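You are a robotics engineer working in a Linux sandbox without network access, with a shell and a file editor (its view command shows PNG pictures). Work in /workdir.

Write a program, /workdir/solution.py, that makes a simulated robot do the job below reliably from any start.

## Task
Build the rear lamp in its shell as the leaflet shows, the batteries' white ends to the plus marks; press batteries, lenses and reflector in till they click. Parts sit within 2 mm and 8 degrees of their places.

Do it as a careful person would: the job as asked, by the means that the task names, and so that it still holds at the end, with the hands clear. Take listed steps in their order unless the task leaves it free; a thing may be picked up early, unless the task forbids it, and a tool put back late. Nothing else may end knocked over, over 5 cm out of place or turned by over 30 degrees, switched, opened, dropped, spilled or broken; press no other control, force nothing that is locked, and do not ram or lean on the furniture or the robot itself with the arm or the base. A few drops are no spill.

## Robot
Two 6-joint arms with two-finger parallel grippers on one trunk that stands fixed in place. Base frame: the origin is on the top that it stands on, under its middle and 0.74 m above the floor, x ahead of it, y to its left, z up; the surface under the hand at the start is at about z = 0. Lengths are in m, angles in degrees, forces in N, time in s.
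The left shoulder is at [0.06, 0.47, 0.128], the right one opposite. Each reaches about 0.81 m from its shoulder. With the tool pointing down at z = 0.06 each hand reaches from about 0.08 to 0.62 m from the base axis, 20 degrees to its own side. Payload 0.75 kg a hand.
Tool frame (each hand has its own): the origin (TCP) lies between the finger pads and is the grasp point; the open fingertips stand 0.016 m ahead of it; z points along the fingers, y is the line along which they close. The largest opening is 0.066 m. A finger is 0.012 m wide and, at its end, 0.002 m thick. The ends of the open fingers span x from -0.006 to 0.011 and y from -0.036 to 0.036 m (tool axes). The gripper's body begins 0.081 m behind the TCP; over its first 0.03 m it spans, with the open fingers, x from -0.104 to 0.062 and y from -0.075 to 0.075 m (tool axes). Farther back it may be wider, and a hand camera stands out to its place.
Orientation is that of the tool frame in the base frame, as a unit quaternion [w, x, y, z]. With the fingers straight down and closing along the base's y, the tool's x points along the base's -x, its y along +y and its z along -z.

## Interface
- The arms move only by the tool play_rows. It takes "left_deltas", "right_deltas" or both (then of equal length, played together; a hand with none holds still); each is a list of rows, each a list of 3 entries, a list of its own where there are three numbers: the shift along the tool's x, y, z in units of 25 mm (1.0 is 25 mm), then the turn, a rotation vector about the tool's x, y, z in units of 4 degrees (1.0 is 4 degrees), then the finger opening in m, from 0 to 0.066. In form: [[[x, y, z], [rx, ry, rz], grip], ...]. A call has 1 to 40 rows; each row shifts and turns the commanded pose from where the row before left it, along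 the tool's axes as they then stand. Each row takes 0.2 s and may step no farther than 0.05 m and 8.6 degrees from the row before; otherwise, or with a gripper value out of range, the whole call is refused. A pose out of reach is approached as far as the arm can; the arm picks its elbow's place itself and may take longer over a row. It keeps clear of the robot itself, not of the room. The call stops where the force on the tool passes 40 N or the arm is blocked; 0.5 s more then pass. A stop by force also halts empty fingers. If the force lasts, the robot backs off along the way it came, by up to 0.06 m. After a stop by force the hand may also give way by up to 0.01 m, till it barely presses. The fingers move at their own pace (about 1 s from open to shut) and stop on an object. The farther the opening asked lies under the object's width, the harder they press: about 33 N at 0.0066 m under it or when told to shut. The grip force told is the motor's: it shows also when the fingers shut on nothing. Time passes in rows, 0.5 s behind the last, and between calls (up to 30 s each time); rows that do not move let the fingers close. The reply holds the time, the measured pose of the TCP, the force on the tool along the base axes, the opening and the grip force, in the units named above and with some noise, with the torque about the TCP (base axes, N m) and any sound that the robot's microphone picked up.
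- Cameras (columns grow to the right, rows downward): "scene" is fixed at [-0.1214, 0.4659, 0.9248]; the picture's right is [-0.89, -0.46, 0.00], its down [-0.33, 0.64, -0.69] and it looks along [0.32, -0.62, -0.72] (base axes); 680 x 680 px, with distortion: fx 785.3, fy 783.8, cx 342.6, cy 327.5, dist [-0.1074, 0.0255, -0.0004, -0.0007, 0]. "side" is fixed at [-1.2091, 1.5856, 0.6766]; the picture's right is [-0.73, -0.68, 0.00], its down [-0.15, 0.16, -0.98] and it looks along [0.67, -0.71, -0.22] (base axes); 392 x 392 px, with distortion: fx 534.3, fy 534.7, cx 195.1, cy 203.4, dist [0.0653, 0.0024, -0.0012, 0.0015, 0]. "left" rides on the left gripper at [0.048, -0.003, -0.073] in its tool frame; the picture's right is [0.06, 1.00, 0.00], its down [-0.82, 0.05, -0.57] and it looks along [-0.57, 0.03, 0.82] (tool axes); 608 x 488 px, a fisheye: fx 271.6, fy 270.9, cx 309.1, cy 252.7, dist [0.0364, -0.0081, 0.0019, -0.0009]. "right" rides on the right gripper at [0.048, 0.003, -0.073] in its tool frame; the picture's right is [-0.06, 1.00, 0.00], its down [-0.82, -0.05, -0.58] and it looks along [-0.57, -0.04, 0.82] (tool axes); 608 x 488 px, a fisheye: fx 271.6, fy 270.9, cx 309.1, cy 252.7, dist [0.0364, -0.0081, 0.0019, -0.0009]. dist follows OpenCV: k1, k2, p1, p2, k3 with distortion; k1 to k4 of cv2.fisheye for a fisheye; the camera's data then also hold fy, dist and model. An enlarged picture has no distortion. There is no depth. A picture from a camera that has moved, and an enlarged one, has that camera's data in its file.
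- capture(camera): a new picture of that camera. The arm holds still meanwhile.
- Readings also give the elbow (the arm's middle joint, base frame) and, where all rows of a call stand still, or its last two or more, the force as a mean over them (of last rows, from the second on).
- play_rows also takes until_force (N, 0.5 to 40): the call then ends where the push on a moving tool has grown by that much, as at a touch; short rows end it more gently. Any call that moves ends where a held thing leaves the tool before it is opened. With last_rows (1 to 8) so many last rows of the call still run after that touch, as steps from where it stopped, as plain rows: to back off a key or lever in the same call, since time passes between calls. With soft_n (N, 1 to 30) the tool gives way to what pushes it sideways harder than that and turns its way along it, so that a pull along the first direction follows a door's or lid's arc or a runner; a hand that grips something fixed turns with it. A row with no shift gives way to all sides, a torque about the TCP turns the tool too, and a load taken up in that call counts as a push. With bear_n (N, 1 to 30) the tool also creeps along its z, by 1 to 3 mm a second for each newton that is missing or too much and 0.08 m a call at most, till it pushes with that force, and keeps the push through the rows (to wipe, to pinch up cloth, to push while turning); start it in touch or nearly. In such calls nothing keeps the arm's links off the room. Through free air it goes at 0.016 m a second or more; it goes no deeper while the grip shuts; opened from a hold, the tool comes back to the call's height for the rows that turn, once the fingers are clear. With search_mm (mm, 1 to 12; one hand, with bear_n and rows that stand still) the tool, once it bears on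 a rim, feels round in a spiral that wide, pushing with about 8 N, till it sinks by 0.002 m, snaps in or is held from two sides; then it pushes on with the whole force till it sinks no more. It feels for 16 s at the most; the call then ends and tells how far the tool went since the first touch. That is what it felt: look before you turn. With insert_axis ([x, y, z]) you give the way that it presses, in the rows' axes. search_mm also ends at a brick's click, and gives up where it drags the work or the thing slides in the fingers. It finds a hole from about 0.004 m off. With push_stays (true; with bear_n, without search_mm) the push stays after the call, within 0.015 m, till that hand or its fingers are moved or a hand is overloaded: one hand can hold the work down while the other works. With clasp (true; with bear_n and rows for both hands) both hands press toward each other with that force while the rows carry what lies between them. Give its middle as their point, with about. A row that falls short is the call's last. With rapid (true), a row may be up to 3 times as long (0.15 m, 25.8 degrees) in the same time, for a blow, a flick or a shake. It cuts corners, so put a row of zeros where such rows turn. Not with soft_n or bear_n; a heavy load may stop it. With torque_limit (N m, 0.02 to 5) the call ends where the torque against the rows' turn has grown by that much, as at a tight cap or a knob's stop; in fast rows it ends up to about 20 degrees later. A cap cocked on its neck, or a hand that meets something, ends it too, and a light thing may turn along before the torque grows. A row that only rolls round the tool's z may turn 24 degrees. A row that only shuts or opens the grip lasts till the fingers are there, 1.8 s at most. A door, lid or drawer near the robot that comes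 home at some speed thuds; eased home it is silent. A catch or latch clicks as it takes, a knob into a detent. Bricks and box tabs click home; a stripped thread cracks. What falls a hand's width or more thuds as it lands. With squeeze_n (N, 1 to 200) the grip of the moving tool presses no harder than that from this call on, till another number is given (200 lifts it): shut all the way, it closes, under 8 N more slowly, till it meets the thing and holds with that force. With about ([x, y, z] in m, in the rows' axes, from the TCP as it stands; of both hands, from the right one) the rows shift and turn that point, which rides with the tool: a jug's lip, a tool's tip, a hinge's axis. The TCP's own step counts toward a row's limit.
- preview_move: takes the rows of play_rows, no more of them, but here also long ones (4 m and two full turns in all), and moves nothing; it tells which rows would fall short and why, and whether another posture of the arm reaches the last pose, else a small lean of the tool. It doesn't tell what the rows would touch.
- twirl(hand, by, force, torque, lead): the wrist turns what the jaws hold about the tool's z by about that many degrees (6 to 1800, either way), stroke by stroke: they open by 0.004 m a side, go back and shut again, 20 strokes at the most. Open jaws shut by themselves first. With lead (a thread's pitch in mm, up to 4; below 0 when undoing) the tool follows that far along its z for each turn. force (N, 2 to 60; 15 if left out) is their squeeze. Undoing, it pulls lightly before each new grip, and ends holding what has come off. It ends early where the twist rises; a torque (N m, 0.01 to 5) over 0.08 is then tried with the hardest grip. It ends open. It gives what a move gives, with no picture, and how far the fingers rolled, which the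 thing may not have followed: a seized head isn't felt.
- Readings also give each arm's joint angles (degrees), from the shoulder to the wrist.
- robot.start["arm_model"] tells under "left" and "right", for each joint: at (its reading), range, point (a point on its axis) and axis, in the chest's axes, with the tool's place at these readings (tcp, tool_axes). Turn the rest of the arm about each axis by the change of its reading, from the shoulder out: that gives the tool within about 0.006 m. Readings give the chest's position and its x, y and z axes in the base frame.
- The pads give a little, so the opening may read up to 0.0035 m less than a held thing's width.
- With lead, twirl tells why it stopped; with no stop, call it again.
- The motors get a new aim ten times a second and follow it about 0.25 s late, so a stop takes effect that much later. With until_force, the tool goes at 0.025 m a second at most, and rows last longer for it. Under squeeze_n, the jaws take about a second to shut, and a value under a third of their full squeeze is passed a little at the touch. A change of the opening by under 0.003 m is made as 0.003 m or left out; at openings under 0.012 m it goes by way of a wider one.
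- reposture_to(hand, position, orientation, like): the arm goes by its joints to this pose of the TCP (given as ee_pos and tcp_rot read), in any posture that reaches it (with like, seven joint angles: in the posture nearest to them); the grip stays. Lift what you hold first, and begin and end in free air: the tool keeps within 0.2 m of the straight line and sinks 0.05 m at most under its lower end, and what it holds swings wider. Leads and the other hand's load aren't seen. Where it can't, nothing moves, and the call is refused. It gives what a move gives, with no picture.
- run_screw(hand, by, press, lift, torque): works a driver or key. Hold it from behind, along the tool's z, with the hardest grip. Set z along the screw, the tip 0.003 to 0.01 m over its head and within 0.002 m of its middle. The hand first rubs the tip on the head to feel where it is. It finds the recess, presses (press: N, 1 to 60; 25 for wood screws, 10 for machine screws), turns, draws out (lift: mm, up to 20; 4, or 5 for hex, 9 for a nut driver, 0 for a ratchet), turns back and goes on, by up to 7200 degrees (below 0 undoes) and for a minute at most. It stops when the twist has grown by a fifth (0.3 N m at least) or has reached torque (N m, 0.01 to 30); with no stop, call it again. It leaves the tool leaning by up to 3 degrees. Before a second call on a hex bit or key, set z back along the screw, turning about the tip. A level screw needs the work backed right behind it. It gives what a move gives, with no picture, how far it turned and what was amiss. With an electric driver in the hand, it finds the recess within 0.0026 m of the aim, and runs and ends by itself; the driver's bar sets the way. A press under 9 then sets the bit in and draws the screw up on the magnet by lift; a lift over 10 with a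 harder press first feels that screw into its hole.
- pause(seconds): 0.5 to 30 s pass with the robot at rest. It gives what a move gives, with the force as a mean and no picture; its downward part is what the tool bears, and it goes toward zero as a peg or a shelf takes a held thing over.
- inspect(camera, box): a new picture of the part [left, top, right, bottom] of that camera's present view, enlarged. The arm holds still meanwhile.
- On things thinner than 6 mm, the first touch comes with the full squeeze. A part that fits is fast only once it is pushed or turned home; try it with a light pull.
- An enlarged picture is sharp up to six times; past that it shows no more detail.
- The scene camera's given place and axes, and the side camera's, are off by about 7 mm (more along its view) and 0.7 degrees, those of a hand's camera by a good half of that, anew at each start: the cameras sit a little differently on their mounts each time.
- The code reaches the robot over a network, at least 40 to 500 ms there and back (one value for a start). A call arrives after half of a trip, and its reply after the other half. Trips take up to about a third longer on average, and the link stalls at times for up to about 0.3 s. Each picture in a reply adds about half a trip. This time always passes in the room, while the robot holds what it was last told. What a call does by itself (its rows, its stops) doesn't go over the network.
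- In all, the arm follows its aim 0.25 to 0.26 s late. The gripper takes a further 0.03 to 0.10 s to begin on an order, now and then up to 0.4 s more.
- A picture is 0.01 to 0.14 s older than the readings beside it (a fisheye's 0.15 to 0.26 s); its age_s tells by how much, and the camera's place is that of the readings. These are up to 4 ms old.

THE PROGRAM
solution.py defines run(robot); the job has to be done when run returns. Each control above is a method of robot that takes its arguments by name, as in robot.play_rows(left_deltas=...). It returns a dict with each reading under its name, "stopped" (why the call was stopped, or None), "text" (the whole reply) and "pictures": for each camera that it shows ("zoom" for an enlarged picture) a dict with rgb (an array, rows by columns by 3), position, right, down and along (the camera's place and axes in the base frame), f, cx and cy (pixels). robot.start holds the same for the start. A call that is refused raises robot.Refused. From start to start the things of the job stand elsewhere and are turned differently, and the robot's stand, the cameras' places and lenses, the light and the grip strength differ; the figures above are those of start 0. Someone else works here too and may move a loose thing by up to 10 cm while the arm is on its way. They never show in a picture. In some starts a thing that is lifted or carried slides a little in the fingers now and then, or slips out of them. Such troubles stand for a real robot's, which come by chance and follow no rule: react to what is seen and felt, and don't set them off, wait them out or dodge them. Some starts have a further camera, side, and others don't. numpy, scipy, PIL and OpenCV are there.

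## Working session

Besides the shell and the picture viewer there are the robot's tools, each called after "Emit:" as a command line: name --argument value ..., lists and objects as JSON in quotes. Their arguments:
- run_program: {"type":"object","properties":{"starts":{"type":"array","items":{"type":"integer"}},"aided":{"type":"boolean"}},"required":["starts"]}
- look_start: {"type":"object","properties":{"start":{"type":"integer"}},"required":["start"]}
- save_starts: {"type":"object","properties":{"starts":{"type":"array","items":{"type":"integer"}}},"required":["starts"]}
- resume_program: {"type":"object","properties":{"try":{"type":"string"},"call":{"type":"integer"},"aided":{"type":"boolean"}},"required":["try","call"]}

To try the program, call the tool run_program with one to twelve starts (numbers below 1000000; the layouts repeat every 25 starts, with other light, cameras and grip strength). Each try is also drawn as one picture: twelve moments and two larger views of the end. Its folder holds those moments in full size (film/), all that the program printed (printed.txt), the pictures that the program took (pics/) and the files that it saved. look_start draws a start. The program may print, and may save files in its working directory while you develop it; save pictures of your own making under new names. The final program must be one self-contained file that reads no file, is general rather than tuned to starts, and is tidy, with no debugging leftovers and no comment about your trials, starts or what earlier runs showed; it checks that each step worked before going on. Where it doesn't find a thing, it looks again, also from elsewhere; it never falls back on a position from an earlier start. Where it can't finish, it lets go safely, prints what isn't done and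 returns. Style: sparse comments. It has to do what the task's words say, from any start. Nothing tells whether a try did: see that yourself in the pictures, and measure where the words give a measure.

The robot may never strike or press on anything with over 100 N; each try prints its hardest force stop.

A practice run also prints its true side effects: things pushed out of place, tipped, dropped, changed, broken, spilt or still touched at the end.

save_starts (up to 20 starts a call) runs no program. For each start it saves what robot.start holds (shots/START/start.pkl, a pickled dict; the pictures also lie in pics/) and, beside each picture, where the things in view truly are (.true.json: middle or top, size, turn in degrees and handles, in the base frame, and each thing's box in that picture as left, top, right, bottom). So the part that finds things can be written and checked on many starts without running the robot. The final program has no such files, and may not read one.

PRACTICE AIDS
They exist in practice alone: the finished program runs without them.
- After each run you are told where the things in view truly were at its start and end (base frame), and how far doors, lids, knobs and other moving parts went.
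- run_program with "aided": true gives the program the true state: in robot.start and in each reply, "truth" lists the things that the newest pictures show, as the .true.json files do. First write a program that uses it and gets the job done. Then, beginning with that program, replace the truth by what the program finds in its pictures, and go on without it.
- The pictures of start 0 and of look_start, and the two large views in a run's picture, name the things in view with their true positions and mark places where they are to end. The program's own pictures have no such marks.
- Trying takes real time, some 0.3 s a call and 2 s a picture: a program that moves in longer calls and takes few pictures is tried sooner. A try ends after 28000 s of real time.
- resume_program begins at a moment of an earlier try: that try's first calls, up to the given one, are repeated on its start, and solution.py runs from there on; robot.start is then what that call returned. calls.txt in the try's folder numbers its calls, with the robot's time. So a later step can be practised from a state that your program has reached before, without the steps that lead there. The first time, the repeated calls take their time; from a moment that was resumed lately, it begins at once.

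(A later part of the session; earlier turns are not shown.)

```bash
cd /workdir && cat src/e_arm.py src/f_plan.py
```

```text
# ---------------------------------------------------------------- moving

class Trouble(Exception):
    """A step did not work."""


class Unreachable(Trouble):
    """The arm cannot get there."""


class Lost(Trouble):
    """A part is nowhere to be seen."""


def rows_along(tools, opening):
    steps = [untwist(inv(a) @ b) for a, b in zip(tools, tools[1:])]
    return [[(d[:3] / 25).tolist(), (d[3:] / 4).tolist(), opening / 1000] for d in steps]


class Arm:
    """The right arm. Poses are those of the grip, the point between the fingertips."""

    def __init__(self, robot):
        self.robot, self.chain = robot, Chain(robot.start, 'right')
        self.snaps = 0
        self.read(robot.start)
        self.aim, self.opening = self.q - SAG, 66.0
        self.lens = robot.start['pictures']['right']
        self.body = Body(self.chain, inv(self.tool) @ camera_pose(self.lens))

    def read(self, reply):
        w, x, y, z = reply['right_tcp_rot']
        self.tool = pose(1000 * np.array(reply['right_ee_pos']), Rotation.from_quat([x, y, z, w]).as_matrix())
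        q = np.array(reply['right_joint angles'])[self.chain.used]
        T = self.chain.forward(q)
        J = self.chain.jacobian(q, T[:3, 3])
        self.q = q + np.linalg.solve(J.T @ J + 2 * np.eye(6), J.T @ apart(self.tool, T))
        self.width, self.stopped = 1000 * reply['right_width'], reply.get('stopped')
        self.force = np.array(reply['right_wrist_force'])
        self.snaps += 'snap' in reply.get('text', '')
        if 'out of reach' in reply.get('text', ''):
            self.stopped = self.stopped or 'a row fell short'
        self.reply = reply  #D
        odd = [l for l in reply.get('text', '').split('\n') if not l.startswith(('time_s', 'left_', 'right_', 'right joints', 'chest', 'stops so far'))]  #D
        if any(odd) or self.stopped: note('   REPLY', odd, self.stopped)  #D

    @property
    def grip(self):
        return self.body.grip(self.q)

    def play(self, aims, free=True, **how):
        """Commands these postures, one a row. In free air the joints stay within their play of the aim."""
        rows = rows_along(self.chain.forward(np.r_[[self.aim], aims, [aims[-1]] * 2]), self.opening)
        for first in range(0, len(rows), 40):
            self.read(self.robot.play_rows(right_deltas=rows[first:first + 40], **how))
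            if self.stopped:
                self.aim = self.q - SAG
                raise Trouble(f'the arm stopped: {self.stopped}')
        self.aim = aims[-1]
        KIN.append(np.r_[self.q, self.aim, self.force, self.reply['right_ft_torque'], free])  #D
        if free:
            self.aim = np.clip(self.aim, self.q - SAG - PLAY - 0.1, self.q - SAG + PLAY + 0.1)

    def follow(self, postures, stride=25.0, **how):
        """Moves through these postures in rows of at most that stride."""
        path = np.r_[[self.q], postures]
        aims = [self.aim]
        for a, b in zip(path, path[1:]):
            slack = np.clip(aims[-1] + SAG - a + 4 * (b - a), -PLAY, PLAY)
            aims.append(b - SAG + slack)
        aims = np.array(aims)
        tools = self.chain.forward(aims)
        steps = apart(tools[1:], tools[:-1])
        rows = np.maximum(norm(steps[:, :3], axis=1) / stride, norm(steps[:, 3:], axis=1) / min(6.5, stride))
        marks = np.r_[0, np.cumsum(rows + 1e-6)]
        at = np.linspace(0, marks[-1], int(np.ceil(marks[-1])) + 1)[1:]
        self.play(np.array([np.interp(at, marks, joint) for joint in aims.T]).T, **how)

    def line(self, G, q=None):
        """The postures along the straight way to G."""
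        q = self.q if q is None else q
        start = self.body.grip(q)
        d = apart(G, start)
        count = int(max(norm(d[:3]) / 6, norm(d[3:]) / 5)) + 1
        postures = []
        for share in np.arange(1, count + 1) / count:
            q, reached = self.body.solve(pose(start[:3, 3] + share * d[:3], turn(d[3:], share) @ start[:3, :3]), q)
            if not reached:
                raise Unreachable('out of reach')
            postures.append(q)
        return postures

    def nudge(self, G, stride=2.0, free=True):
        """One short move toward G that takes up the joints' play."""
        step, slack = self.line(G)[-1] - self.q, self.aim + SAG - self.q
        way = np.sign(step) * (abs(step) > FINE)
        step = 0.85 * abs(way) * step + way * np.maximum(0.8 * PLAY - way * slack, 0)
        count = int(np.clip(norm(apart(G, self.grip)[:3]) / stride + 1, 2, 40))
        self.play(self.aim + np.outer(np.arange(1, count + 1) / count, step), free)

    def settle(self, G, within=0.6, rounds=6):
        """Brings the grip to G; height counts for less than the other directions."""
        for _ in range(rounds):
            miss = apart(G, self.grip)
            if norm(miss * (1, 1, 0.5, 0.6, 0.6, 0.8)) < within:
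                return
            self.nudge(G)

    def relax(self):
        """Takes the load off the joints."""
        self.play(np.linspace(self.aim, self.q - SAG, 4)[1:], free=False)

    def open(self, opening):
        self.opening = float(np.clip(opening, 0, 66))
        self.play([self.aim], free=False)

    def look(self, points):
        """An enlarged picture of the hand camera that holds these points."""
        camera = self.body.camera(self.q)
        seen = carry(inv(camera), points)
        seen = np.clip(seen[:, :2] / np.maximum(seen[:, 2:], 1), -1.3, 1.3)
        want = (seen.min(0) + seen.max(0)) / 2 + np.array([[-0.5], [0.5]]) * max(np.ptp(seen, axis=0).max(), 0.38)
        box = np.arctan(want)
        for _ in range(30):
            corners = np.array([(x, y) for x in box[:, 0] for y in box[:, 1]])
            r = norm(corners, axis=1, keepdims=True) + 1e-9
            corners *= np.tan(np.minimum(r, 1.3)) / r
            box += 0.4 * (np.arctan(want) - np.arctan([corners.min(0), corners.max(0)]))
        box = np.clip(box * self.lens['f'] + (self.lens['cx'], self.lens['cy']), 0, self.lens['rgb'].shape[1::-1])
        reply = self.robot.inspect(camera='right', box=np.rint(box).astype(int).ravel().tolist())
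        TRUTH.update(now=reply.get('truth'))  #D
        return View(reply['pictures']['zoom'], camera)

    def fingers(self):
        """The fingers, as something that hides edges."""
        return finger_solids(self.width), self.grip, 1.0


def park_left(robot):
    """Takes the left hand out of the work space."""
    w, x, y, z = robot.start['left_tcp_rot']
    R, here = Rotation.from_quat([x, y, z, w]).as_matrix(), 1000 * np.array(robot.start['left_ee_pos'])
    if here[1] < 350:
        there = np.array([min(here[0], 320), 420, max(here[2], 230)])
        tools = [pose(p, R) for p in np.linspace(here, there, int(norm(there - here) / 25) + 2)]
        robot.play_rows(left_deltas=rows_along(tools, 66))


# ---------------------------------------------------------------- choosing postures and ways

class Box:
    """Something in the way, which the fingers keep room from."""

    def __init__(self, T, low, high, room):
        self.T, self.low, self.high, self.room = T, np.array(low), np.array(high), room

    @property
    def middle(self):
        return carry(self.T, (self.low + self.high) / 2)

    def distance(self, points):
        out = abs(carry(inv(self.T), points) - (self.low + self.high) / 2) - (self.high - self.low) / 2
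        return norm(np.maximum(out, 0), axis=-1) + np.minimum(out.max(-1), 0)


class Part(Box):
    """A part, or what may be one: merit tells how well the pictures bear it out."""

    def __init__(self, kind, T, merit=1.0, room=5):
        super().__init__(T, kind.low, kind.high, room)
        self.kind, self.merit = kind, merit


class Planner:
    """Keeps the hand clear of the table, the parts, the robot's own posts and the leaflets behind the mat."""

    def __init__(self, arm):
        self.arm, self.body = arm, arm.body
        self.fixed, self.loose, self.fitted = [], [], []

    @property
    def likely(self):
        return [part for part in self.loose if part.merit > 0.3]

    def clearance(self, G):
        points = carry(G, BULK)
        gaps = [points[..., 2] - 5, norm(points[..., :2], axis=-1) - 70, norm(points[..., :2] - self.arm.chain.points[0, :2], axis=-1) - 75]
        if self.body.shell is not None:
            x, y, z = np.moveaxis(carry(inv(self.body.shell), points), -1, 0)
            gaps[0] = z
            gaps += [np.maximum(z - 30, np.maximum(abs(x) - 30, abs(y) - 70)), 0.9 * (self.back - 30 - points[..., 0]) + 0.45 * z]
        return np.min(gaps + [part.distance(points) for part in self.likely], axis=(0, -1))

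    @property
    def back(self):
        """Where the leaflets stand."""
        return self.body.shell[0, 3] + 190

    def costs(self, G):
        """The postures for a stack of grip poses, and how awkward each is."""
        q, room = self.body.reach(G)
        gap = self.clearance(G)
        cost = np.maximum(1 - room / 15, 0) + 2 * np.maximum(1 - gap / 30, 0) ** 2 + (np.maximum(q[..., 2] - FOLDED, 0) / 15) ** 2
        return q, np.where((room > 2) & (gap > 6), cost, np.inf)

    def outward(self, G):
        """Away from the arm's own base: of length one close to it, and nil farther off."""
        out = (G[:3, 3] - self.arm.chain.points[0]) * (1, 1, 0)
        return unit(out) * ramp(norm(out), 220, 150)

    def above(self, G, height):
        return shifted(G, max(height, 0) * Z + 0.8 * max(height - 12, 0) * self.outward(G))

    def allows(self, G):
        """Asks the robot whether it can come down to G with room to spare, where the arm is folded close to itself."""
        arm, near = self.arm, shifted(G, -8 * self.outward(G))
        q = self.body.reach(np.array([self.above(near, height) for height in (60, 28, 12, 0)]))[0]
        if q[:, 2].max() < FOLDED:
            return True
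        tools = arm.chain.forward(np.r_[np.linspace(arm.aim, q[0] - SAG, 5), q[1:] - SAG])
        reply = arm.robot.preview_move(right_deltas=rows_along(tools, arm.opening))
        note('  preview', q[-1], reply['text'][:100])  #D
        return 'would fall short' not in reply['text']

    def way(self, postures):
        """Through these postures by the joints, at an even height."""
        path = np.concatenate([np.linspace(a, b, int(abs(b - a).max() / 4) + 2)[1:] for a, b in zip(postures, postures[1:])])
        G = self.body.grip(path)
        ends = self.body.grip(np.array([postures[0], postures[-1]]))[:, 2, 3]
        G[:, 2, 3] = np.maximum(G[:, 2, 3], np.linspace(*ends, len(path) + 1)[1:])
        lifted, reached = self.body.solve(G, path)
        return list(np.where(reached[:, None], lifted, path)), self.clearance(G).min()

    def go(self, G):
        """Up, over and down to G."""
        arm = self.arm
        q, room = self.body.reach(G)
        if room < 0:
            raise Unreachable('out of reach')
        now = arm.grip
        if norm(apart(G, now)[[0, 1, 3, 4, 5]]) < 12 and abs(q - arm.q).max() < 60:
            arm.follow(arm.line(G), 10)
            return
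        up = arm.line(self.above(now, TRAVEL - now[2, 3]))
        down = [q] + arm.line(self.above(G, TRAVEL - G[2, 3]), q)
        over, gap = self.way([up[-1], down[-1]])
        if gap < min(20, self.clearance(np.array([now, G])).min() - 2):
            hub = self.body.reach(pose(np.r_[MIDDLE, 115], hand_down(0)))[0]
            over = self.way([up[-1], np.r_[hub[:5], up[-1][5]], np.r_[hub[:5], q[5]], down[-1]])[0]
        arm.follow(up + over + down[-2::-1])

    def gaze(self, point, distance, pitch=0, yaw=None):
        """Goes where the camera sees the point from about that far, clear of the fingers."""
        options = np.array(list(product(range(-180, 180, 15), pitch + np.array([0, 15, -15, 30, -30, -45]), (1, 1.25, 1.6))))
        G = np.array([pose(point, hand_down(y, p)) @ pose(-CAMERA - far * distance * turn(Y, -8) @ Z) for y, p, far in options])
        q, cost = self.costs(G)
        yaws, pitches, far = options.T
        cost += abs(pitches - pitch) / 15 + 10 * (far - 1) + np.where((G[:, 2, 3] < 38) | (q[:, 2] > FOLDED), np.inf, 0)
        cost += abs(q - self.arm.q).max(1) / 200 if yaw is None else abs(wrap(yaws - yaw)) / 30
        if not np.isfinite(cost.min()):
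            raise Unreachable('nowhere to look from')
        self.go(G[cost.argmin()])

    def hold_costs(self, part, lean, taking):
        """The holds of a part where it lies (taking) or where it is to go, and how awkward each is."""
        kind = part.kind
        G = part.T @ kind.holds
        tips = carry(G, FINGER_TIP[:2])[..., 2].min(-1) - abs(G[..., 2, 1]) * kind.width / 2
        G[..., 2, 3] += np.maximum(kind.bottom(part.T) + 0.7 - tips, 0) * taking
        tilt = np.degrees(np.arccos(np.clip(-G[..., 2, 2], -1, 1)))
        camera_low = -np.degrees(np.arcsin(G[..., 2, 0].clip(-1, 1)))
        able = (tilt < lean + 1) & (abs(G[..., 2, 1]) < 0.42) & (taking | (camera_low < 21))
        cost = np.where(able, (tilt / 30) ** 2 + 8 * abs(G[..., 2, 1]) + kind.off_centre / 6, np.inf)
        if able.any():
            cost[able] += self.costs(G[able])[1] + self.costs(shifted(G[able], 35 * Z))[1] / 2
        if able.any() and (taking or lean > 20):
            cost[able] += self.crowding(part, G[able])
        return G, cost

    def crowding(self, part, G):
        """How much the things around a part are in the fingers' way."""
        corners = np.concatenate([finger_corners(part.kind.width + gap, back) for gap, back in ((1, 0), (6, 0), (6, 7), (6, 14), (6, 22))])
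        fingers = carry(G, np.r_[corners, (corners + np.roll(corners, 1, 1)) / 2].reshape(-1, 3))
        others = self.fixed + self.likely + [p for p in self.fitted if p.kind is not BOARD]
        return sum(6 * np.clip(1 - other.distance(fingers).min(-1) / other.room, 0, 2) ** 2
                   for other in others if other is not part and other.distance(part.middle) < 55)

    def best_hold(self, part, goal, lean, ask=True):
        """The cost, the hold and the goal's turn about its z that suit both taking a part and putting it there."""
        kind = part.kind
        G, take = self.hold_costs(part, 52, True)
        put = self.hold_costs(Part(kind, goal), lean, False)[1]
        turns = kind.spins[None] - kind.spins[:, None]
        cost = np.where((turns % kind.fold == 0)[..., None], take[:, None] + put[None], np.inf)
        if kind is BOARD:
            cost[1::2] += 0.5
        for _ in range(80):
            a, b, k = np.unravel_index(cost.argmin(), cost.shape)
            if not ask or np.isinf(cost.min()) or self.allows(G[a, k]):
                return cost.min(), inv(part.T) @ G[a, k], pose(R=turn(Z, turns[a, b]))
            cost[a, :, k] = np.inf
        return np.inf, None, None

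    def best_stage(self, part, goal, spots):
        """Where and how to lay a part down so that it can be taken for its goal: both costs, the hold and the pose."""
        kind, stages, best = part.kind, [], (np.inf, np.inf, None, None)
        for spot, up in product(spots, kind.rests[:2 if kind.round else 1]):
            for yaw in range(0, 360, 360 if kind.round and up[2] else 20):
                T = resting(kind, up, spot, yaw)
                stages.append((self.best_hold(Part(kind, T), goal, kind.lean, False)[0], T))
        for after, T in sorted(stages, key=lambda stage: stage[0]):
            if after >= best[0] + best[1]:
                break
            before, hold, spin = self.best_hold(part, T, 50, False)
            if before + after < best[0] + best[1]:
                best = before, after, T
        if np.isinf(best[0]):
            return best
        before, hold, spin = self.best_hold(part, best[2], 50)
        return before, best[1], hold, best[2] @ spin if hold is not None else None
```

```bash
cd /workdir && cat src/g_find.py
```

```text
# ---------------------------------------------------------------- finding things in a picture

class Sheet:
    """A view as it would look from straight above, true at one height, with a pixel for each mm."""

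    def __init__(self, view, height, white=np.ones(3), half=180):
        eye = view.camera[:3, 3]
        along = view.camera[:3, :3] @ unit(np.r_[np.array(view.rgb.shape[1::-1]) / 2 - view.centre, view.f])
        self.corner = (eye + along * (height - eye[2]) / min(along[2], -0.3))[:2] - half
        self.height, self.view = height, view
        self.points = np.dstack([*(np.mgrid[:2 * half, :2 * half] + self.corner[:, None, None]), np.full((2 * half,) * 2, height)])
        self.uv = view.pixels(carry(inv(view.camera), self.points)).astype(np.float32)
        self.seen = view.inside(self.uv, 1)
        shrink = max(view.f / norm(eye - self.points[half, half]) * 0.35, 0.5)
        self.rgb = cv2.remap(cv2.GaussianBlur(view.rgb, (0, 0), shrink), self.uv, None, cv2.INTER_LINEAR, borderMode=cv2.BORDER_REPLICATE) / white
        self.level = np.log(self.rgb + 10).astype(np.float32)

    def blank(self, corners):
        """Leaves out what a body with these corners covers."""
        mask = np.zeros(self.view.rgb.shape[:2], np.uint8)
        uv = self.view.pixels(carry(inv(self.view.camera), corners))
        cv2.fillConvexPoly(mask, cv2.convexHull(np.clip(uv, -5000, 5000).astype(np.int32)), 1)
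        self.seen &= cv2.remap(mask, self.uv, None, cv2.INTER_NEAREST) == 0

    def match(self, layers, size, yaws):
        """The best response to a turned stencil, and its turn. layers: pairs of a map and its weights over u, v."""
        x, y = np.mgrid[-size:size + 1, -size:size + 1]
        responses = []
        for yaw in np.radians(yaws):
            u, v = x * np.cos(yaw) + y * np.sin(yaw), y * np.cos(yaw) - x * np.sin(yaw)
            responses.append(sum(cv2.filter2D((layer * self.seen).astype(np.float32), -1, weights(u, v).astype(np.float32),
                                              borderType=cv2.BORDER_CONSTANT) for layer, weights in layers))
        return np.max(responses, 0), np.array(yaws)[np.argmax(responses, 0)]

    def peaks(self, response, yaw, least, spacing, count):
        """The strength, place and turn of the best responses."""
        found = np.argwhere((response == ndimage.maximum_filter(response, 2 * spacing + 1)) & (response > least) & self.seen)
        found = sorted(map(tuple, found), key=lambda at: -response[at])[:count]
        return [(response[at], self.points[at], yaw[at]) for at in found]


def mean_over(mask):
    return mask / mask.sum()


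def spot_shell(view):
    """Where a dark box stands between four blue corners, or None."""
    sheet = Sheet(view, 10)
    r, g, b = np.moveaxis(sheet.level, 2, 0)
    blue, dark = ramp(b - r, 0.2, 0.4), ramp(np.percentile(g[sheet.seen], 80) - g, 0.5, 0.9) * ramp(r - b, 0.4, 0.25)

    def corners(u, v):
        return mean_over((abs(u) < 41) & (abs(v) < 80) & (abs(u) > 12) & (abs(v) > 45) & ((abs(u) > 29) | (abs(v) > 68)))

    def box(u, v):
        return mean_over((abs(u) < 27) & (abs(v) < 66))

    response, yaw = sheet.match([(blue, lambda u, v: corners(u, v) - box(u, v)), (dark, lambda u, v: box(u, v) / 2)], 92, range(-90, 90, 4))
    for strength, place, yaw in sheet.peaks(response, yaw, 0.7, 30, 1):
        note('spot', strength, place, yaw)  #D
        return pose(place * (1, 1, 0.4), turn(Z, yaw))


def facing(view, shell):
    """Turns the shell's pose so that the pocket with the contacts and the lettering is at -x."""
    floor = np.array([(x, y, 4) for x in np.arange(-18, -9.0) for y in np.arange(-52, 53.0)])
    contrast = []
    for side in (1, -1):
        uv = view.pixels(carry(inv(view.camera) @ shell, floor * (side, 1, 1))).astype(np.float32)
        contrast.append(cv2.remap(view.rgb, uv[None], None, cv2.INTER_LINEAR).std())
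    note('facing', np.array(contrast))  #D
    return shell if contrast[0] > contrast[1] else shell @ pose(R=turn(Z, 180))


def mat_white(view, shell):
    """The colour that the white mat has in this camera."""
    sheet = Sheet(view, shell[2, 3])
    near = sheet.rgb[sheet.seen & (norm(sheet.points - shell[:3, 3], axis=2) < 125)]
    white = np.median(near[near.sum(1) > np.median(near.sum(1))], 0)
    return white / white.mean()


def colour_map(level, colour):
    r, g, b = np.moveaxis(level, -1, 0)
    if colour == 'green':
        return ramp(g - r, 0.1, 0.35) * ramp(g - b, 0, 0.12)
    if colour == 'red':
        return ramp(r - g, 0.25, 0.6) * ramp(g - b - 0.6 * (r - g), 0.15, -0.1)
    if colour == 'yellow':
        return ramp(g - b, 0.5, 0.85) * ramp(r - g, 0.4, 0.28)
    return ramp(r - g, 0.22, 0.33) * ramp(g - b, 0.2, 0.4) * ramp(r - g, 0.9, 0.7)


def slopes(sheet):
    """Edge strength from 0 to 1, with twice the edge's direction as its phase."""
    gx, gy = (cv2.Sobel(sheet.level.mean(2), cv2.CV_32F, *d, scale=1 / 8) for d in ((1, 0), (0, 1)))
    return (gy + 1j * gx) ** 2 / (gx ** 2 + gy ** 2 + 0.03 ** 2)


def rings(sheet):
    """How much each point looks like the middle of a cup's rim or of the lens's hole."""
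    def ring(u, v):
        return mean_over(abs(np.hypot(u, v) - 7.4) < 1.5) * np.exp(2j * np.arctan2(v, u))

    slope = slopes(sheet)
    return sheet.match([(slope.real, lambda u, v: ring(u, v).real), (slope.imag, lambda u, v: ring(u, v).imag)], 10, [0])[0]


def patch_stencil(long, wide):
    def stencil(u, v):
        out = np.maximum(abs(u) - long, abs(v) - wide)
        return mean_over(out < 0) - mean_over((out > 3) & (out < 8))
    return stencil


def spots(sheet, kind, thorough):
    """The strength, place and turn of what may be a part of this kind."""
    long, wide = kind.patch
    if kind.colour:
        response, yaw = sheet.match([(colour_map(sheet.level, kind.colour), patch_stencil(long, wide))], long + 9,
                                    range(0, 180, 6 if long > wide else 180))
        found = sheet.peaks(response, yaw, 0.3, wide + 4, 4)
    else:
        response, yaw = sheet.match([(abs(slopes(sheet)), patch_stencil(long, wide))], long + 9, [0])
        found = sheet.peaks(np.maximum(rings(sheet), response * thorough), yaw, 0.25, 8, 6)
    return [(strength * fitness(sheet, kind, place), place, yaw) for strength, place, yaw in found]


def fitness(sheet, kind, place):
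    """The lens has a hole and the reflector has none; a cup stands on bare ground, unlike a wheel's hub."""
    distance = np.where(sheet.seen, norm(sheet.points - place, axis=2), np.inf)
    if kind.colour == 'red':
        hole = ramp(rings(sheet)[distance < 10].max(), 0.35, 0.6)
        return max(hole if kind is LENS else 1 - hole, 0.2)
    near, far = (sheet.level[abs(distance - r) < 3].mean(1) for r in (14.5, 30))
    if kind is CUP and len(near) and len(far):
        return max(ramp(np.median(near) - np.median(far), -0.3, -0.14), 0.2)
    return 1.0


def resting(kind, up, place, yaw):
    """A part that lies over that place with this direction up and its length turned by yaw."""
    T = pose(R=turn(Z, yaw) @ (turn(X, 180) if up[2] < 0 else swing(up, Z)))
    T = shifted(T, place - carry(T, kind.middle))
    return shifted(T, Z * (place[2] - kind.bottom(T)))


def lying_doubt(kind, T, shift, tilt, yaw):
    """The doubt about a part that lies on the table; it tilts about its top, which is best seen."""
    top = kind.middle + T[2, :3] * (kind.high - kind.low) / 2
    doubts = doubt((shift, shift, min(shift, 3), tilt, tilt, yaw), pose(top, T[:3, :3].T))
    doubts[5] *= not kind.round
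    return doubts


def oddness(kind, T):
    """What it takes to believe that a part lies otherwise than usual."""
    up = T[2, 2]
    return 0.0 if abs(up - kind.rests[0][2]) < 0.5 else 0.14 if up < -0.5 and kind.round else 0.07


def recognise(view, kind, spot, ground, covers, thorough):
    """The different ways that a part may lie at a spot, the best first."""
    eye, (_, place, yaw), found = view.camera[:3, 3], spot, []
    for k, up in enumerate(kind.rests if thorough else kind.rests[:1]):
        rolled = kind.round and k == 1
        for more in range(0, 360, 30) if rolled else (0,) if kind.fold <= 180 and up[2] else (0, 180):
            T = resting(kind, up, np.r_[place[:2], ground], yaw + more)
            middle = carry(T, kind.middle)
            T = shifted(T, (eye + (place - eye) * (middle[2] - eye[2]) / (place[2] - eye[2]) - middle) + 5.5 * T[:3, 2] * (kind is BATTERY))
            for shift, tilt in ((4, 5), (0.7, 3)) if kind.long else ((2.5, 6), (0.4, 9), (0.3, 2)):
                T, score = fit(kind.shape, view, T, lying_doubt(kind, T, shift, tilt, 4 * shift if rolled else 1 + shift), covers, int(800 * (1 + shift)))
            found.append(Part(kind, T, score - oddness(kind, T)))
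    ways = []
    for part in by_merit(found):
        if all(angle(part.T[:3, 2], way.T[:3, 2]) > 40 or kind is BOARD for way in ways):
            ways.append(part)
    return ways


def polish(kind, view, T, covers):
    """Fits a lying part again from many guesses near T, since it may lean on something."""
    best = fit(kind.shape, view, T, lying_doubt(kind, T, 1.5, 2, 2), covers, 3000)
    T, least = best[0], best[1] + 0.03
    spread = lying_doubt(kind, T, 4, 4, 0) if kind.long else lying_doubt(kind, T, 0.3, 12, 0)
    for d in np.random.default_rng(0).normal(size=(16, 6)):
        guess = T @ twist(spread @ d)
        found = fit(kind.shape, view, guess, lying_doubt(kind, guess, 2 if kind.long else 0.6, 4, 1), covers, 1000)
        if found[1] > least:
            best, least = found, found[1]
    return best


def by_merit(parts):
    return sorted(parts, key=lambda part: -part.merit)


def sift(found):
    """The likeliest few of each kind, each once. What lies within a larger part is likely a piece of that."""
    kept = []
    for kind in KINDS:
        larger, same = [p for p in kept if p.merit > 0.4 and not kind.long], []
        for part in (p for p in found if p.kind is kind):
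            part.merit *= 0.3 if any(p.distance(part.middle) < 2 for p in larger) else 1
        for part in by_merit(p for p in found if p.kind is kind and p.merit > 0.08):
            if len(same) < 6 and all(p.distance(part.middle) > 2 for p in same):
                same.append(part)
        kept += same
    return kept


def free_spots(view, shell, white, room):
    """Bare places on the mat with that much room all round, the roomiest first."""
    sheet = Sheet(view, shell[2, 3], white)
    r, g, b = np.moveaxis(sheet.level, 2, 0)
    bare = sheet.seen & (abs(slopes(sheet)) < 0.5) & (abs(r - b) < 0.2) & (g > np.percentile(g[sheet.seen], 90) - 0.7)
    gap = ndimage.distance_transform_edt(bare)
    return [place for _, place, _ in sheet.peaks(gap, gap, room, 25, 1)]
```

```bash
cd /workdir && cat src/h_job.py
```

```text
# ---------------------------------------------------------------- the job

class Job:
    def __init__(self, robot):
        self.robot, self.arm = robot, Arm(robot)
        self.body, self.plan = self.arm.body, Planner(self.arm)
        self.part = self.held = self.shell = self.white = None
        self.delivered = False
        self.left = [kind for kind, _ in STEPS]

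    # ---- the shell

    def overview(self, point, yaw=None):
        self.arm.opening = 66
        self.plan.gaze(point, 290, -5, yaw)
        return self.arm.look(around(point, 135) * (1, 1, 0) + point[2] * Z)

    def sweep(self, wide):
        """Views of the whole bench; a wide sweep takes in more of it, and from other sides."""
        for point in np.r_[SURVEY + (25, -35), OUTSKIRTS] if wide else SURVEY:
            try:
                yield self.overview(np.r_[point, 2], -120 if wide else None)
            except Unreachable:
                pass

    def find_shell(self):
        for view in chain(self.sweep(False), self.sweep(True)):
            guess = spot_shell(view)
            if guess is not None:
                T, score = fit(SHELL, view, guess, doubt((4, 4, 12, 3, 3, 3)), [self.arm.fingers()], 6000)
                note('  first', score, apart(T, guess))  #D
                if score > 0.4:
                    T = facing(view, T)
                    self.white = mat_white(view, T)
                    self.body.first_shell = pose(T[:3, 3] * (1, 1, 0) + 4 * Z, turn(Z, heading(T[:3, 0])))
                    self.body.learn(self.arm.q, inv(view.camera) @ T)
                    return
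        raise Trouble('the shell is not to be found')

    def covers(self):
        """What may hide edges in the shell."""
        parts = [(p.kind.shape, self.shell @ inv(self.body.shell) @ p.T, 0.3) for p in self.plan.fitted]
        if self.part:
            parts.append((self.part.kind.shape, self.arm.grip @ self.held, 1.0))
        return parts + [self.arm.fingers()]

    def see_shell(self, spread=2.5):
        """Measures the shell from where the camera is now."""
        view = self.arm.look(carry(self.body.shell, [(42 * x, 81 * y, 5) for x, y in CORNERS]))
        self.shell, best = self.body.shell, 0
        for wide in (spread, 3 * spread):
            T, score = fit(SHELL, view, self.body.shell, doubt(wide * np.repeat([1, 0.4], 3)), self.covers(), 3000)
            note('  shell', score, untwist(inv(self.body.shell) @ T))  #D
            if score > best:
                self.shell, best = T, score
            if best > 0.5:
                break
        if best < (0.38 if self.plan.fitted else 0.5):
            raise Trouble('the shell is not to be seen')
        return view

    def calibrate(self):
        """Learns the arm's true geometry from views of the shell, and where the fingers are in the picture."""
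        arm, body = self.arm, self.body
        for yaw, pitch in (0, 10), (0, -15), (-60, 20), (-100, 0), (50, 25), (90, -15), (140, 10), (190, 0):
            try:
                self.plan.gaze(body.shell[:3, 3], 170, pitch, yaw)
                view = self.see_shell(7 if len(body.views) < 4 else 3)
                body.learn(arm.q, inv(view.camera) @ self.shell)
            except Trouble:
                continue
        if len(body.views) < 5:
            raise Trouble('the shell is not to be measured')
        self.plan.fixed = [Box(body.shell, (x - a, y - b, 0), (x + a, y + b, top), 2) for x, y, a, b, top in STANDS]
        for place in (-110, 0, 90), (0, -140, 110), (0, 140, 110):
            self.plan.go(pose(carry(body.shell, place), hand_down(0)))
            view = arm.look(around(arm.grip[:3, 3] - 15 * arm.grip[:3, 2], 45))
            T, score = fit(finger_edges(arm.width), view, arm.grip, doubt((4, 4, 4, 0.5, 0.5, 0.5)), tries=4000)
            note('fingers', score, untwist(inv(arm.grip) @ T))  #D
            if score > 0.5:
                body.fingers = inv(view.camera) @ T
                return
        raise Trouble('the fingers are not to be seen')

    # ---- loose parts

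    def scan(self, view, kind, thorough):
        """For each spot in a view where such a part may lie: its strength and the ways that it may lie."""
        shell = self.body.shell
        sheet = Sheet(view, shell[2, 3] - 2 + kind.level, self.white)
        for part in self.plan.fitted:
            sheet.blank(carry(part.T, part.kind.corners))
        if not thorough:
            sheet.blank(carry(shell, list(product((-30, 30), (-69, 69), (0, RIM)))))
        return [(spot[0], recognise(view, kind, spot, shell[2, 3] - 2, [self.arm.fingers()], thorough))
                for spot in spots(sheet, kind, thorough) if spot[1][0] < self.plan.back - 20 * kind.long]

    def survey(self, missing=None):
        """Looks over the bench for the parts that are left, and thoroughly for a missing kind."""
        found = []
        for view in self.sweep(missing is not None):
            for kind in set(self.left):
                found += [Part(kind, ways[0].T, strength * ways[0].merit) for strength, ways in self.scan(view, kind, kind is missing)]
        self.plan.loose = sift(found)
        for p in self.plan.loose: note('  saw', p.kind.name, p.middle, p.merit)  #D

    def close_up(self, part, yaw=None):
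        self.arm.opening = 66
        self.plan.gaze(part.middle, 160 if part.kind.long else 135, 0 if yaw is None else 10, yaw)
        return self.arm.look(around(part.middle, max(part.high.max() + 8, 25)))

    def examine(self, guess, thorough):
        """Looks closely for a part, from more sides while it is unclear if and how it lies there."""
        kind, view = guess.kind, self.close_up(guess)
        found = [ways for strength, ways in self.scan(view, kind, thorough)
                 if strength > 0.25 and norm((ways[0].middle - guess.middle)[:2]) < 20]
        ways, yaw = max(found, key=lambda ways: ways[0].merit, default=[])[:3], heading(-self.arm.grip[:3, 0])
        for way in ways:
            way.merit = -oddness(kind, way.T)
        for more in 60, -60, 130, -130, None:
            for way in ways:
                way.T, score = polish(kind, view, way.T, [self.arm.fingers()])
                way.merit += score - 0.47
            ways = by_merit(ways)
            note('  ways', [(round(float(w.merit), 2), w.T[:3, 2].round(1).tolist()) for w in ways[:3]])  #D
            ways = [way for way in ways if way.merit > max(ways[0].merit, 0) - 0.11]
            if not ways or len(ways) == 1 and ways[0].merit > 0.11 or more is None:
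                break
            view = self.close_up(ways[0], yaw + more)
        return Part(kind, ways[0].T) if ways and ways[0].merit > 0 else None

    def find(self, kind):
        plan = self.plan
        for search in range(4):
            if search:
                self.survey(kind if search > 1 else None)
            for guess in by_merit(p for p in plan.loose if p.kind is kind and (p.merit > 0.2 or search > 1)):
                plan.loose.remove(guess)
                part = self.examine(guess, search > 1 or kind is not CUP)
                if part:
                    plan.loose = [p for p in plan.loose if part.distance(p.middle) > 2] + [part]
                    return part
        raise Lost(f'the {kind.name} is not to be found')

    # ---- handling

    def see_held(self, covers=()):
        """Measures how the part sits in the fingers."""
        kind, grip = self.part.kind, self.arm.grip
        view = self.arm.look(carry(grip @ self.held, kind.middle + 1.3 * (kind.corners - kind.middle)))
        least, best = 0.35, None
        for wide in (1, 3, 8):
            spread = (1.2 * wide, 0.3, 1.2 * wide, 0.7, 2.5 * wide, 0.7)
            T, score = fit(kind.shape, view, grip @ self.held, doubt(spread, inv(self.held)), [self.arm.fingers(), *covers], 1500 * wide)
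            note('  held', score, apart(inv(grip) @ T, self.held))  #D
            if score > least:
                least, best = score + 0.04, T
        if best is None:
            raise Trouble(f'the {kind.name} is not to be seen in the fingers')
        self.held = inv(grip) @ best

    def descend(self, G, slack):
        """Brings the open fingers down round a part."""
        arm = self.arm
        arm.follow(arm.line(shifted(G, 11 * Z)), 6)
        arm.settle(shifted(G, 10 * Z), 1.2)
        arm.follow(arm.line(shifted(G, 0.8 * Z)), 3)
        for _ in range(6):
            miss = apart(G, arm.grip)
            note('  at', miss, arm.force)  #D
            if abs(miss[:3] * (1, 1, 1.3)).max() < 1 or arm.force[2] > 8:
                break
            arm.nudge(G)
        if arm.grip[2, 3] - G[2, 3] > slack:
            for tip in carry(arm.grip, finger_corners(arm.width, 0).mean(1)):
                self.plan.fixed.append(Box(pose(tip), (-2, -2, -6), (2, 2, 0), 3))
            raise Trouble('something is in the way of the fingers')

    def take(self, part, hold, gap=7):
        arm, kind = self.arm, part.kind
        arm.opening = kind.width + 14
        self.plan.go(self.plan.above(part.T @ hold, 28))
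        view = arm.look(carry(part.T, kind.middle + 1.2 * (kind.corners - kind.middle)) + around(0 * Z, 6))
        T, score = fit(kind.shape, view, part.T, lying_doubt(kind, part.T, 2, 2, 2), [arm.fingers()], 3000)
        note('  over', score, apart(T, part.T))  #D
        if score < 0.4:
            raise Trouble(f'the {kind.name} has gone')
        part.T, arm.opening = T, kind.width + gap
        self.descend(T @ hold, min(kind.hold[1], 3) + 0.1)
        arm.open(0)
        note('  width', arm.width, arm.reply['right_finger_force'], apart(T @ hold, arm.grip))  #D
        if not -4 < arm.width - kind.width < 1.5:
            raise Trouble(f'the fingers missed the {kind.name}')
        self.plan.loose = [p for p in self.plan.loose if p is not part]
        self.part, self.held = part, inv(arm.grip) @ T
        self.held = pose(R=swing(self.held[:3, :3] @ hold[:3, 1], Y)) @ self.held
        self.held[1, 3] = 0
        arm.follow(arm.line(self.plan.above(arm.grip, 25)), 8)
        self.see_held()

    def lower(self, goal, end, push):
        """Leads the grip down to that height over the goal, pushing no harder than that. Gives the height reached."""
        arm, patience, snaps = self.arm, 3 if push < 10 else 0, self.arm.snaps
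        for _ in range(25):
            height, firm = apart(arm.grip, goal)[2], arm.force[2] > push
            note('    low', height, apart(arm.grip, goal)[[0, 1, 3, 4, 5]], arm.force)  #D
            patience -= firm
            if height < end + 0.4 or patience < 0 or arm.snaps > snaps:
                break
            arm.nudge(shifted(goal, Z * (height if firm else max(height - 2.5, end - 1))), 1.0, free=False)
        return height

    def let_go(self):
        arm, kind = self.arm, self.part.kind
        arm.relax()
        self.part = None
        arm.open(kind.width + kind.gap)
        out = arm.grip @ pose(-7 * Z)
        arm.follow(arm.line(out), 3)
        arm.opening += 8
        arm.follow(arm.line(shifted(out, 16 * Z)), 6)

    def put_down(self, T):
        part = self.part
        self.delivered = False
        self.plan.go(shifted(T, 12 * Z) @ inv(self.held))
        with suppress(Trouble):
            self.see_held()
        self.lower(T @ inv(self.held), -1, 7)
        part.T, part.merit = self.arm.grip @ self.held, 2
        self.plan.loose.append(part)
        self.let_go()

    def restage(self, part, goal, direct=np.inf, gap=7):
        """Lays a part down where and how it can be taken for its goal, if that beats the direct way."""
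        shell, room = self.body.shell, norm(part.high - part.low) / 2 + 12
        places = [spot for side in ((-70, 0, 0), (0, -130, 0), (30, 130, 0))
                  for spot in free_spots(self.overview(carry(shell, side)), shell, self.white, min(room, 45))]
        before, after, hold, T = self.plan.best_stage(part, goal, places)
        note('  restage', before, after, np.array(places).round().tolist())  #D
        if before + 1.5 < direct and after + 0.5 < direct:
            self.take(part, hold, gap)
            self.put_down(T)
            return True
        if np.isinf(direct):
            raise Trouble(f'the {part.kind.name} is out of reach')

    def recover(self):
        """Frees the hand after a step went wrong. What it still holds goes back to where it lay."""
        arm = self.arm
        for last in False, False, True:
            with suppress(Trouble):
                arm.relax()
                if self.part and arm.width > self.part.kind.width - 6 and not last:
                    self.put_down(self.part.T)
                    return
                self.part = None
                arm.open(arm.width + 4)
                arm.follow(arm.line(self.plan.above(arm.grip, max(40 - arm.grip[2, 3], 5))), 6)
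                return

    # ---- fitting

    def engaged(self, seat):
        """Whether the held part is on its way in, not caught on a rim and turned in the fingers."""
        kind = self.part.kind
        self.see_held([(SHELL, self.shell, 0.2)])
        off = carry(self.arm.grip @ self.held, kind.corners) - carry(self.shell @ seat, kind.corners)
        note('  engaged', np.ptp(off, axis=0), off.mean(0))  #D
        return np.ptp(off, axis=0).max() < 3.4 or kind.long and off[:, 2].max() < kind.entry - 3

    def insert(self, seat):
        arm, kind = self.arm, self.part.kind
        self.plan.go(shifted(self.body.shell @ seat, (kind.entry + 14) * Z) @ inv(self.held))
        self.delivered, arm.snaps = True, 0
        for attempt, bias in enumerate([(0, 0), (0, 0), (0, 0), (0.7, 0), (-0.7, 0), (0, 0.9), (0, -0.9)]):
            self.see_shell()
            self.see_held()
            goal = self.shell @ shifted(seat, (*bias, 0)) @ inv(self.held)
            if np.isinf(self.plan.costs(goal)[1]):
                raise Trouble(f'the {kind.name} has turned in the fingers')
            if attempt == 0 or norm(apart(arm.grip, goal)[:2]) > 5:
                arm.settle(shifted(goal, (kind.entry + 7) * Z), 1.5)
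                continue
            for _ in range(4):
                self.lower(goal, kind.entry + 1, 7)
                if norm(apart(arm.grip, goal)[:2]) < 0.9:
                    break
                arm.settle(shifted(goal, (kind.entry + 5) * Z), 1.0, 2)
            height = self.lower(goal, max(kind.release, 1), 7)
            if arm.snaps or height < max(kind.entry - 3.5, kind.release + 0.5) and self.engaged(seat):
                break
            arm.relax()
            arm.follow(arm.line(shifted(goal, (kind.entry + 6) * Z)), 3)
        else:
            raise Trouble(f'the {kind.name} does not go in')
        if not arm.snaps:
            goal = shifted(arm.grip, -Z * apart(arm.grip, goal)[2])
            self.lower(goal, *((-4, 28) if kind.release < 0 else (kind.release, 6.9)))
        self.let_go()

    def see_fitted(self, kind, seat, yaw=0):
        """The part at or near its seat, or None."""
        self.arm.opening = 66
        self.plan.gaze(carry(self.body.shell, seat[:3, 3]), 150, 15, yaw)
        view = self.see_shell()
        if not kind.long:
            view = self.arm.look(around(carry(self.shell @ seat, kind.middle), kind.high.max() + 8))
        least, best = 0.45, None
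        for wide in (1, 4):
            doubts = lying_doubt(kind, self.shell @ seat, 1.2 * wide, (1 if kind.long else 3) * wide, 2 * wide)
            T, score = fit(kind.shape, view, self.shell @ seat, doubts, self.covers() + [(SHELL, self.shell, 0.2)], 1500 * wide)
            note('  fitted', score, apart(inv(self.shell) @ T, seat))  #D
            if score > least:
                least, best = score + 0.06, Part(kind, self.body.shell @ inv(self.shell) @ T, score, room=2)
        return best

    def seated(self, part, seat, height):
        """Whether a part lies square over its seat, and no higher than that."""
        if part is None:
            return False
        T, kind = inv(self.body.shell) @ part.T, part.kind
        off = carry(T, kind.middle) - carry(seat, kind.middle)
        askew = angle(T[:3, 2], seat[:3, 2]) if kind.round else norm(apart(T, seat)[3:])
        return norm(off[:2]) < 1.8 and off[2] < height and askew < (4 if kind.long else 9)

    def press(self, part, push):
        arm, (opening, yaw) = self.arm, part.kind.press
        top = carry(part.T, part.kind.corners)[:, 2].max()
        G = pose((*part.middle[:2], top), self.body.shell[:3, :3] @ hand_down(yaw))
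        arm.opening = opening
        self.plan.go(shifted(G, 10 * Z))
        arm.settle(shifted(G, 8 * Z), 1.5, 3)
        self.lower(G, -10, push)
        arm.relax()
        arm.follow(arm.line(shifted(arm.grip, 15 * Z)), 5)

    def bring(self, kind, seat):
        """Finds a part, takes it and sets it in its seat."""
        goal = self.body.shell @ seat
        for staged in range(3):
            part = self.find(kind)
            cost, hold, spin = self.plan.best_hold(part, goal, kind.lean)
            note(kind.name, part.middle, 'cost', cost, 'tilt', hold is not None and angle((part.T @ hold)[:3, 2], -Z))  #D
            if cost < 5.5 or staged and cost < 7 or not self.restage(part, goal, cost):
                self.take(part, hold)
                self.insert(seat @ spin)
                return
        raise Trouble(f'the {kind.name} cannot be taken the right way')

    def secure(self, kind, seat):
        """Checks the part in its seat and presses it till it clicks. One that sits wrongly is taken out again."""
        arm, part = self.arm, self.see_fitted(kind, seat)
        for push in 28, 34:
            if kind.press and not arm.snaps and self.seated(part, seat, 5):
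                self.press(part, push)
                part = self.see_fitted(kind, seat)
        if kind.press and arm.snaps:
            return Part(kind, self.body.shell @ seat, room=2)
        for yaw in 70, -70, None:
            if not kind.press and self.seated(part, seat, 2):
                return part
            if yaw:
                part = self.see_fitted(kind, seat, yaw)
        self.delivered = False
        if part:
            self.restage(part, self.body.shell @ seat, gap=kind.gap + 1)
        raise Trouble(f'the {kind.name} did not seat')

    def install(self, kind, seat):
        self.delivered, self.arm.snaps = False, 0
        for tries_left in range(7, -1, -1):
            try:
                if not self.delivered:
                    self.bring(kind, seat)
                self.plan.fitted.append(self.secure(kind, seat))
                return
            except Trouble as trouble:
                note('TROUBLE', trouble)  #D
                self.recover()
                if not tries_left or isinstance(trouble, Lost):
                    raise

    def build(self):
        park_left(self.robot)
        self.find_shell()
        self.calibrate()
        self.survey()
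        for kind, seat in STEPS:
            if kind in (CUP, BUTTON):
                board = inv(self.body.shell) @ self.plan.fitted[0].T
                seat = pose(np.r_[carry(board, seat[:3, 3])[:2], BOARD_SEAT[2, 3] + seat[2, 3]])
            self.install(kind, seat)
            self.left.remove(kind)

    def withdraw(self):
        self.arm.opening = 66
        self.plan.go(pose(np.r_[MIDDLE - (0, 120), 200], hand_down(0)))


def run(robot):
    job = Job(robot)
    try:
        job.build()
        print('The rear lamp is built.')
    except (Trouble, robot.Refused) as trouble:
        print(f'Stopped: {trouble}. Not fitted: {", ".join(kind.name for kind in job.left)}.')
        job.recover()
    with suppress(Trouble):
        job.withdraw()
    finish(job)  #D
```

```bash
cd /workdir && cat mk.sh dbg0.py dbg1.py lg.py mont.py; ls; ls runs | tail -30
```

```text
#!/bin/bash
# dev build
cd /workdir; cat src/a_geom.py dbg0.py src/[b-z]*.py dbg1.py "$@" > solution.py; python3 -c "import solution"
import os, time
TRUTH, KIN = {}, []
np.set_printoptions(precision=2, suppress=True, linewidth=200)
def note(*a):
    with open('log.txt', 'a') as f:
        f.write(' '.join(f'{x:.2f}' if isinstance(x, float) else str(x) for x in a) + '\n')

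_fit, _n = fit, [0]
def fit(shape, view, guess, doubts, covers=(), tries=1500):
    T, score = _fit(shape, view, guess, doubts, covers, tries)
    if not hasattr(view, 'no'):
        _n[0] += 1; view.no = _n[0]; view.fits = []
    view.fits.append((score, shape, T, covers))
    im = (255 * (view.rgb[..., ::-1] / 255.) ** 0.75).astype(np.uint8)
    k = 608 / len(im); im = cv2.resize(im, (608, 608), interpolation=cv2.INTER_CUBIC)
    best = {}
    for f in view.fits:
        if f[0] >= best.get(id(f[1]), (0,))[0]: best[id(f[1])] = f
    for j, (sc, sh, TT, cov) in enumerate(sorted(best.values(), key=lambda f: -f[0])[:2]):
        uv = visible_edges(sh, inv(view.camera) @ TT, view, [(c, inv(view.camera) @ w, g) for c, w, g in cov])[0]
        for p in uv: cv2.circle(im, tuple(np.rint(((p + 0.5) * k - 0.5) * 16).astype(int)), 14, [(0, 255, 255), (255, 0, 255)][j], -1, cv2.LINE_AA, 4)
        cv2.putText(im, f'{view.no} {sc:.2f}', (5, 40 + 22 * j), 0, 0.7, (0, 0, 255), 2)
    cv2.imwrite(f'o{view.no:03d}.jpg', im)
    note(f'      [{view.no}]', end := '') if False else None
    LAST[0] = view.no
    return T, score
LAST = [0]
_note = note
def note(*a): _note(f'{LAST[0]:3d}', *a)
def finish(job):
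    np.save('kin.npy', KIN)
    note('END', job.arm.reply['time_s'])
    if job.body.shell is not None:
        job.plan.gaze(job.body.shell[:3, 3], 200, 15, 0); job.see_shell()
_see_held = Job.see_held
def see_held(self, covers=()):
    look = self.arm.look
    def spy(points):
        v = look(points)
        if self.part.kind.long:
            import pickle
            pickle.dump(dict(rgb=v.rgb, f=v.f, cx=v.centre[0], cy=v.centre[1], camera=v.camera, grip=self.arm.grip, held=self.held, kind=self.part.kind.name, width=self.arm.width, shell=self.shell if covers else None), open(f'held{_n[0] + 1:03d}.pkl', 'wb'))
        return v
    self.arm.look = spy
    try: _see_held(self, covers)
    finally: del self.arm.look
Job.see_held = see_held
import sys,re,glob,numpy as np
for run in sys.argv[1:]:
  for f in sorted(glob.glob(f'runs/{run}*/log.txt')):
    L=open(f).read().split('\n'); print('==',f.split('/')[1])
    def sc(key): return [float(l.split(key)[1].split()[0]) for l in L if f'  {key} ' in l]
    line=''
    for l in L:
        t=l[4:]
        if 'REPLY' in t and re.fullmatch(r"\s*REPLY \['stops so far[^']*'\] None",t): continue
        if ' cost ' in t: line+=f"\n {l[:3]} {t.split('[')[0].strip()} c{t.split('cost ')[1].split()[0]} t{t.split('tilt ')[1][:2]}"
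        elif 'TROUBLE' in t: line+=f' !!{l[:3]} {t[8:]}!!'
        elif 'REPLY' in t: line+=' snap' if 'snap' in t else ' <'+t.strip()[6:110]+'>'
        elif t.startswith('  engaged'): line+=' e%.1f'%max(map(float,re.findall(r'-?[\d.]+',t.split(']')[0])))
        elif t.startswith('  restage'): line+=' restage '+' '.join(t.split()[1:3])
        elif t.startswith('  width'): line+=' w'+t.split()[1][:4]
        elif t.startswith('  over'): line+=' o'+t.split()[1][1:]
        elif t.startswith('  ways'): line+=' ?' if '(' in t else ' x'
        elif t.startswith('  preview'): line+=' pv'+('!' if 'would fall' in t else '')
        elif t.startswith('END'): line+=' '+t
    print(line.replace('\n',' |'))
    print('   shell',np.percentile(sc('shell'),[0,10,50]).round(2),'fitted',np.percentile(sc('fitted') or [0],[0,10,50]).round(2),'held',np.percentile(sc('held') or [0],[0,10,50]).round(2),'fingers',[l.split()[2] for l in L if 'fingers 0' in l], 'low',sum('   low' in l for l in L))
import cv2,numpy as np,sys,glob
def mont(files,cols=3,size=600,out='v/a.png',gamma=1.0):
    ims=[]
    for f in files:
        im=cv2.imread(f) if isinstance(f,str) else f
        s=size/max(im.shape[:2]); im=cv2.resize(im,None,fx=s,fy=s,interpolation=cv2.INTER_AREA if s<1 else cv2.INTER_CUBIC)
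        if gamma!=1: im=(255*(im/255.)**gamma).astype(np.uint8)
        c=np.zeros((size,size,3),np.uint8); c[:im.shape[0],:im.shape[1]]=im[:size,:size]
        if isinstance(f,str): cv2.putText(c,f.split('/')[-1][:-4],(3,14),0,0.5,(255,0,255),1)
        ims.append(c)
    while len(ims)%cols: ims.append(np.zeros_like(ims[0]))
    cv2.imwrite(out,np.vstack([np.hstack(ims[i:i+cols]) for i in range(0,len(ims),cols)]))
if __name__=='__main__':
    mont(sys.argv[4:],int(sys.argv[2]),int(sys.argv[3]),sys.argv[1])
aid.py
allp.pkl
cams003.pkl
dbg0.py
dbg1.py
dev.py
dv.py
fingpar.pkl
held.pkl
kin.pkl
lg.py
mk.sh
mont.py
o1.txt
o2.txt
old
pics
pm.py
r13.pkl
runs
shellpar.pkl
shots
solution.py
src
start0
u1.py
u10.py
u11.py
u12.py
u13.py
u14.py
u15.py
u16.py
u17.py
u18.py
u19.py
u2.py
u20.py
u21.py
u22.py
u23.py
u24.py
u25.py
u26.py
u27.py
u28.py
u29.py
u3.py
u4.py
u5.py
u6.py
u7.py
u8.py
u9.py
v
x1.py
x2.py
x3.py
x4.py
x5.py
013_start2
014_start0
014_start2
015_start0
015_start2
015_start5
015_start7
016_start5
017_start5
018_start0
018_start12
018_start13
018_start14
018_start3
018_start5
018_start8
018_start9
019_start0
019_start1
019_start3
019_start5
020_start5
021_start0
021_start2
021_start4
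021_start5
021_start6
021_start7
021_start8
021_start9
```

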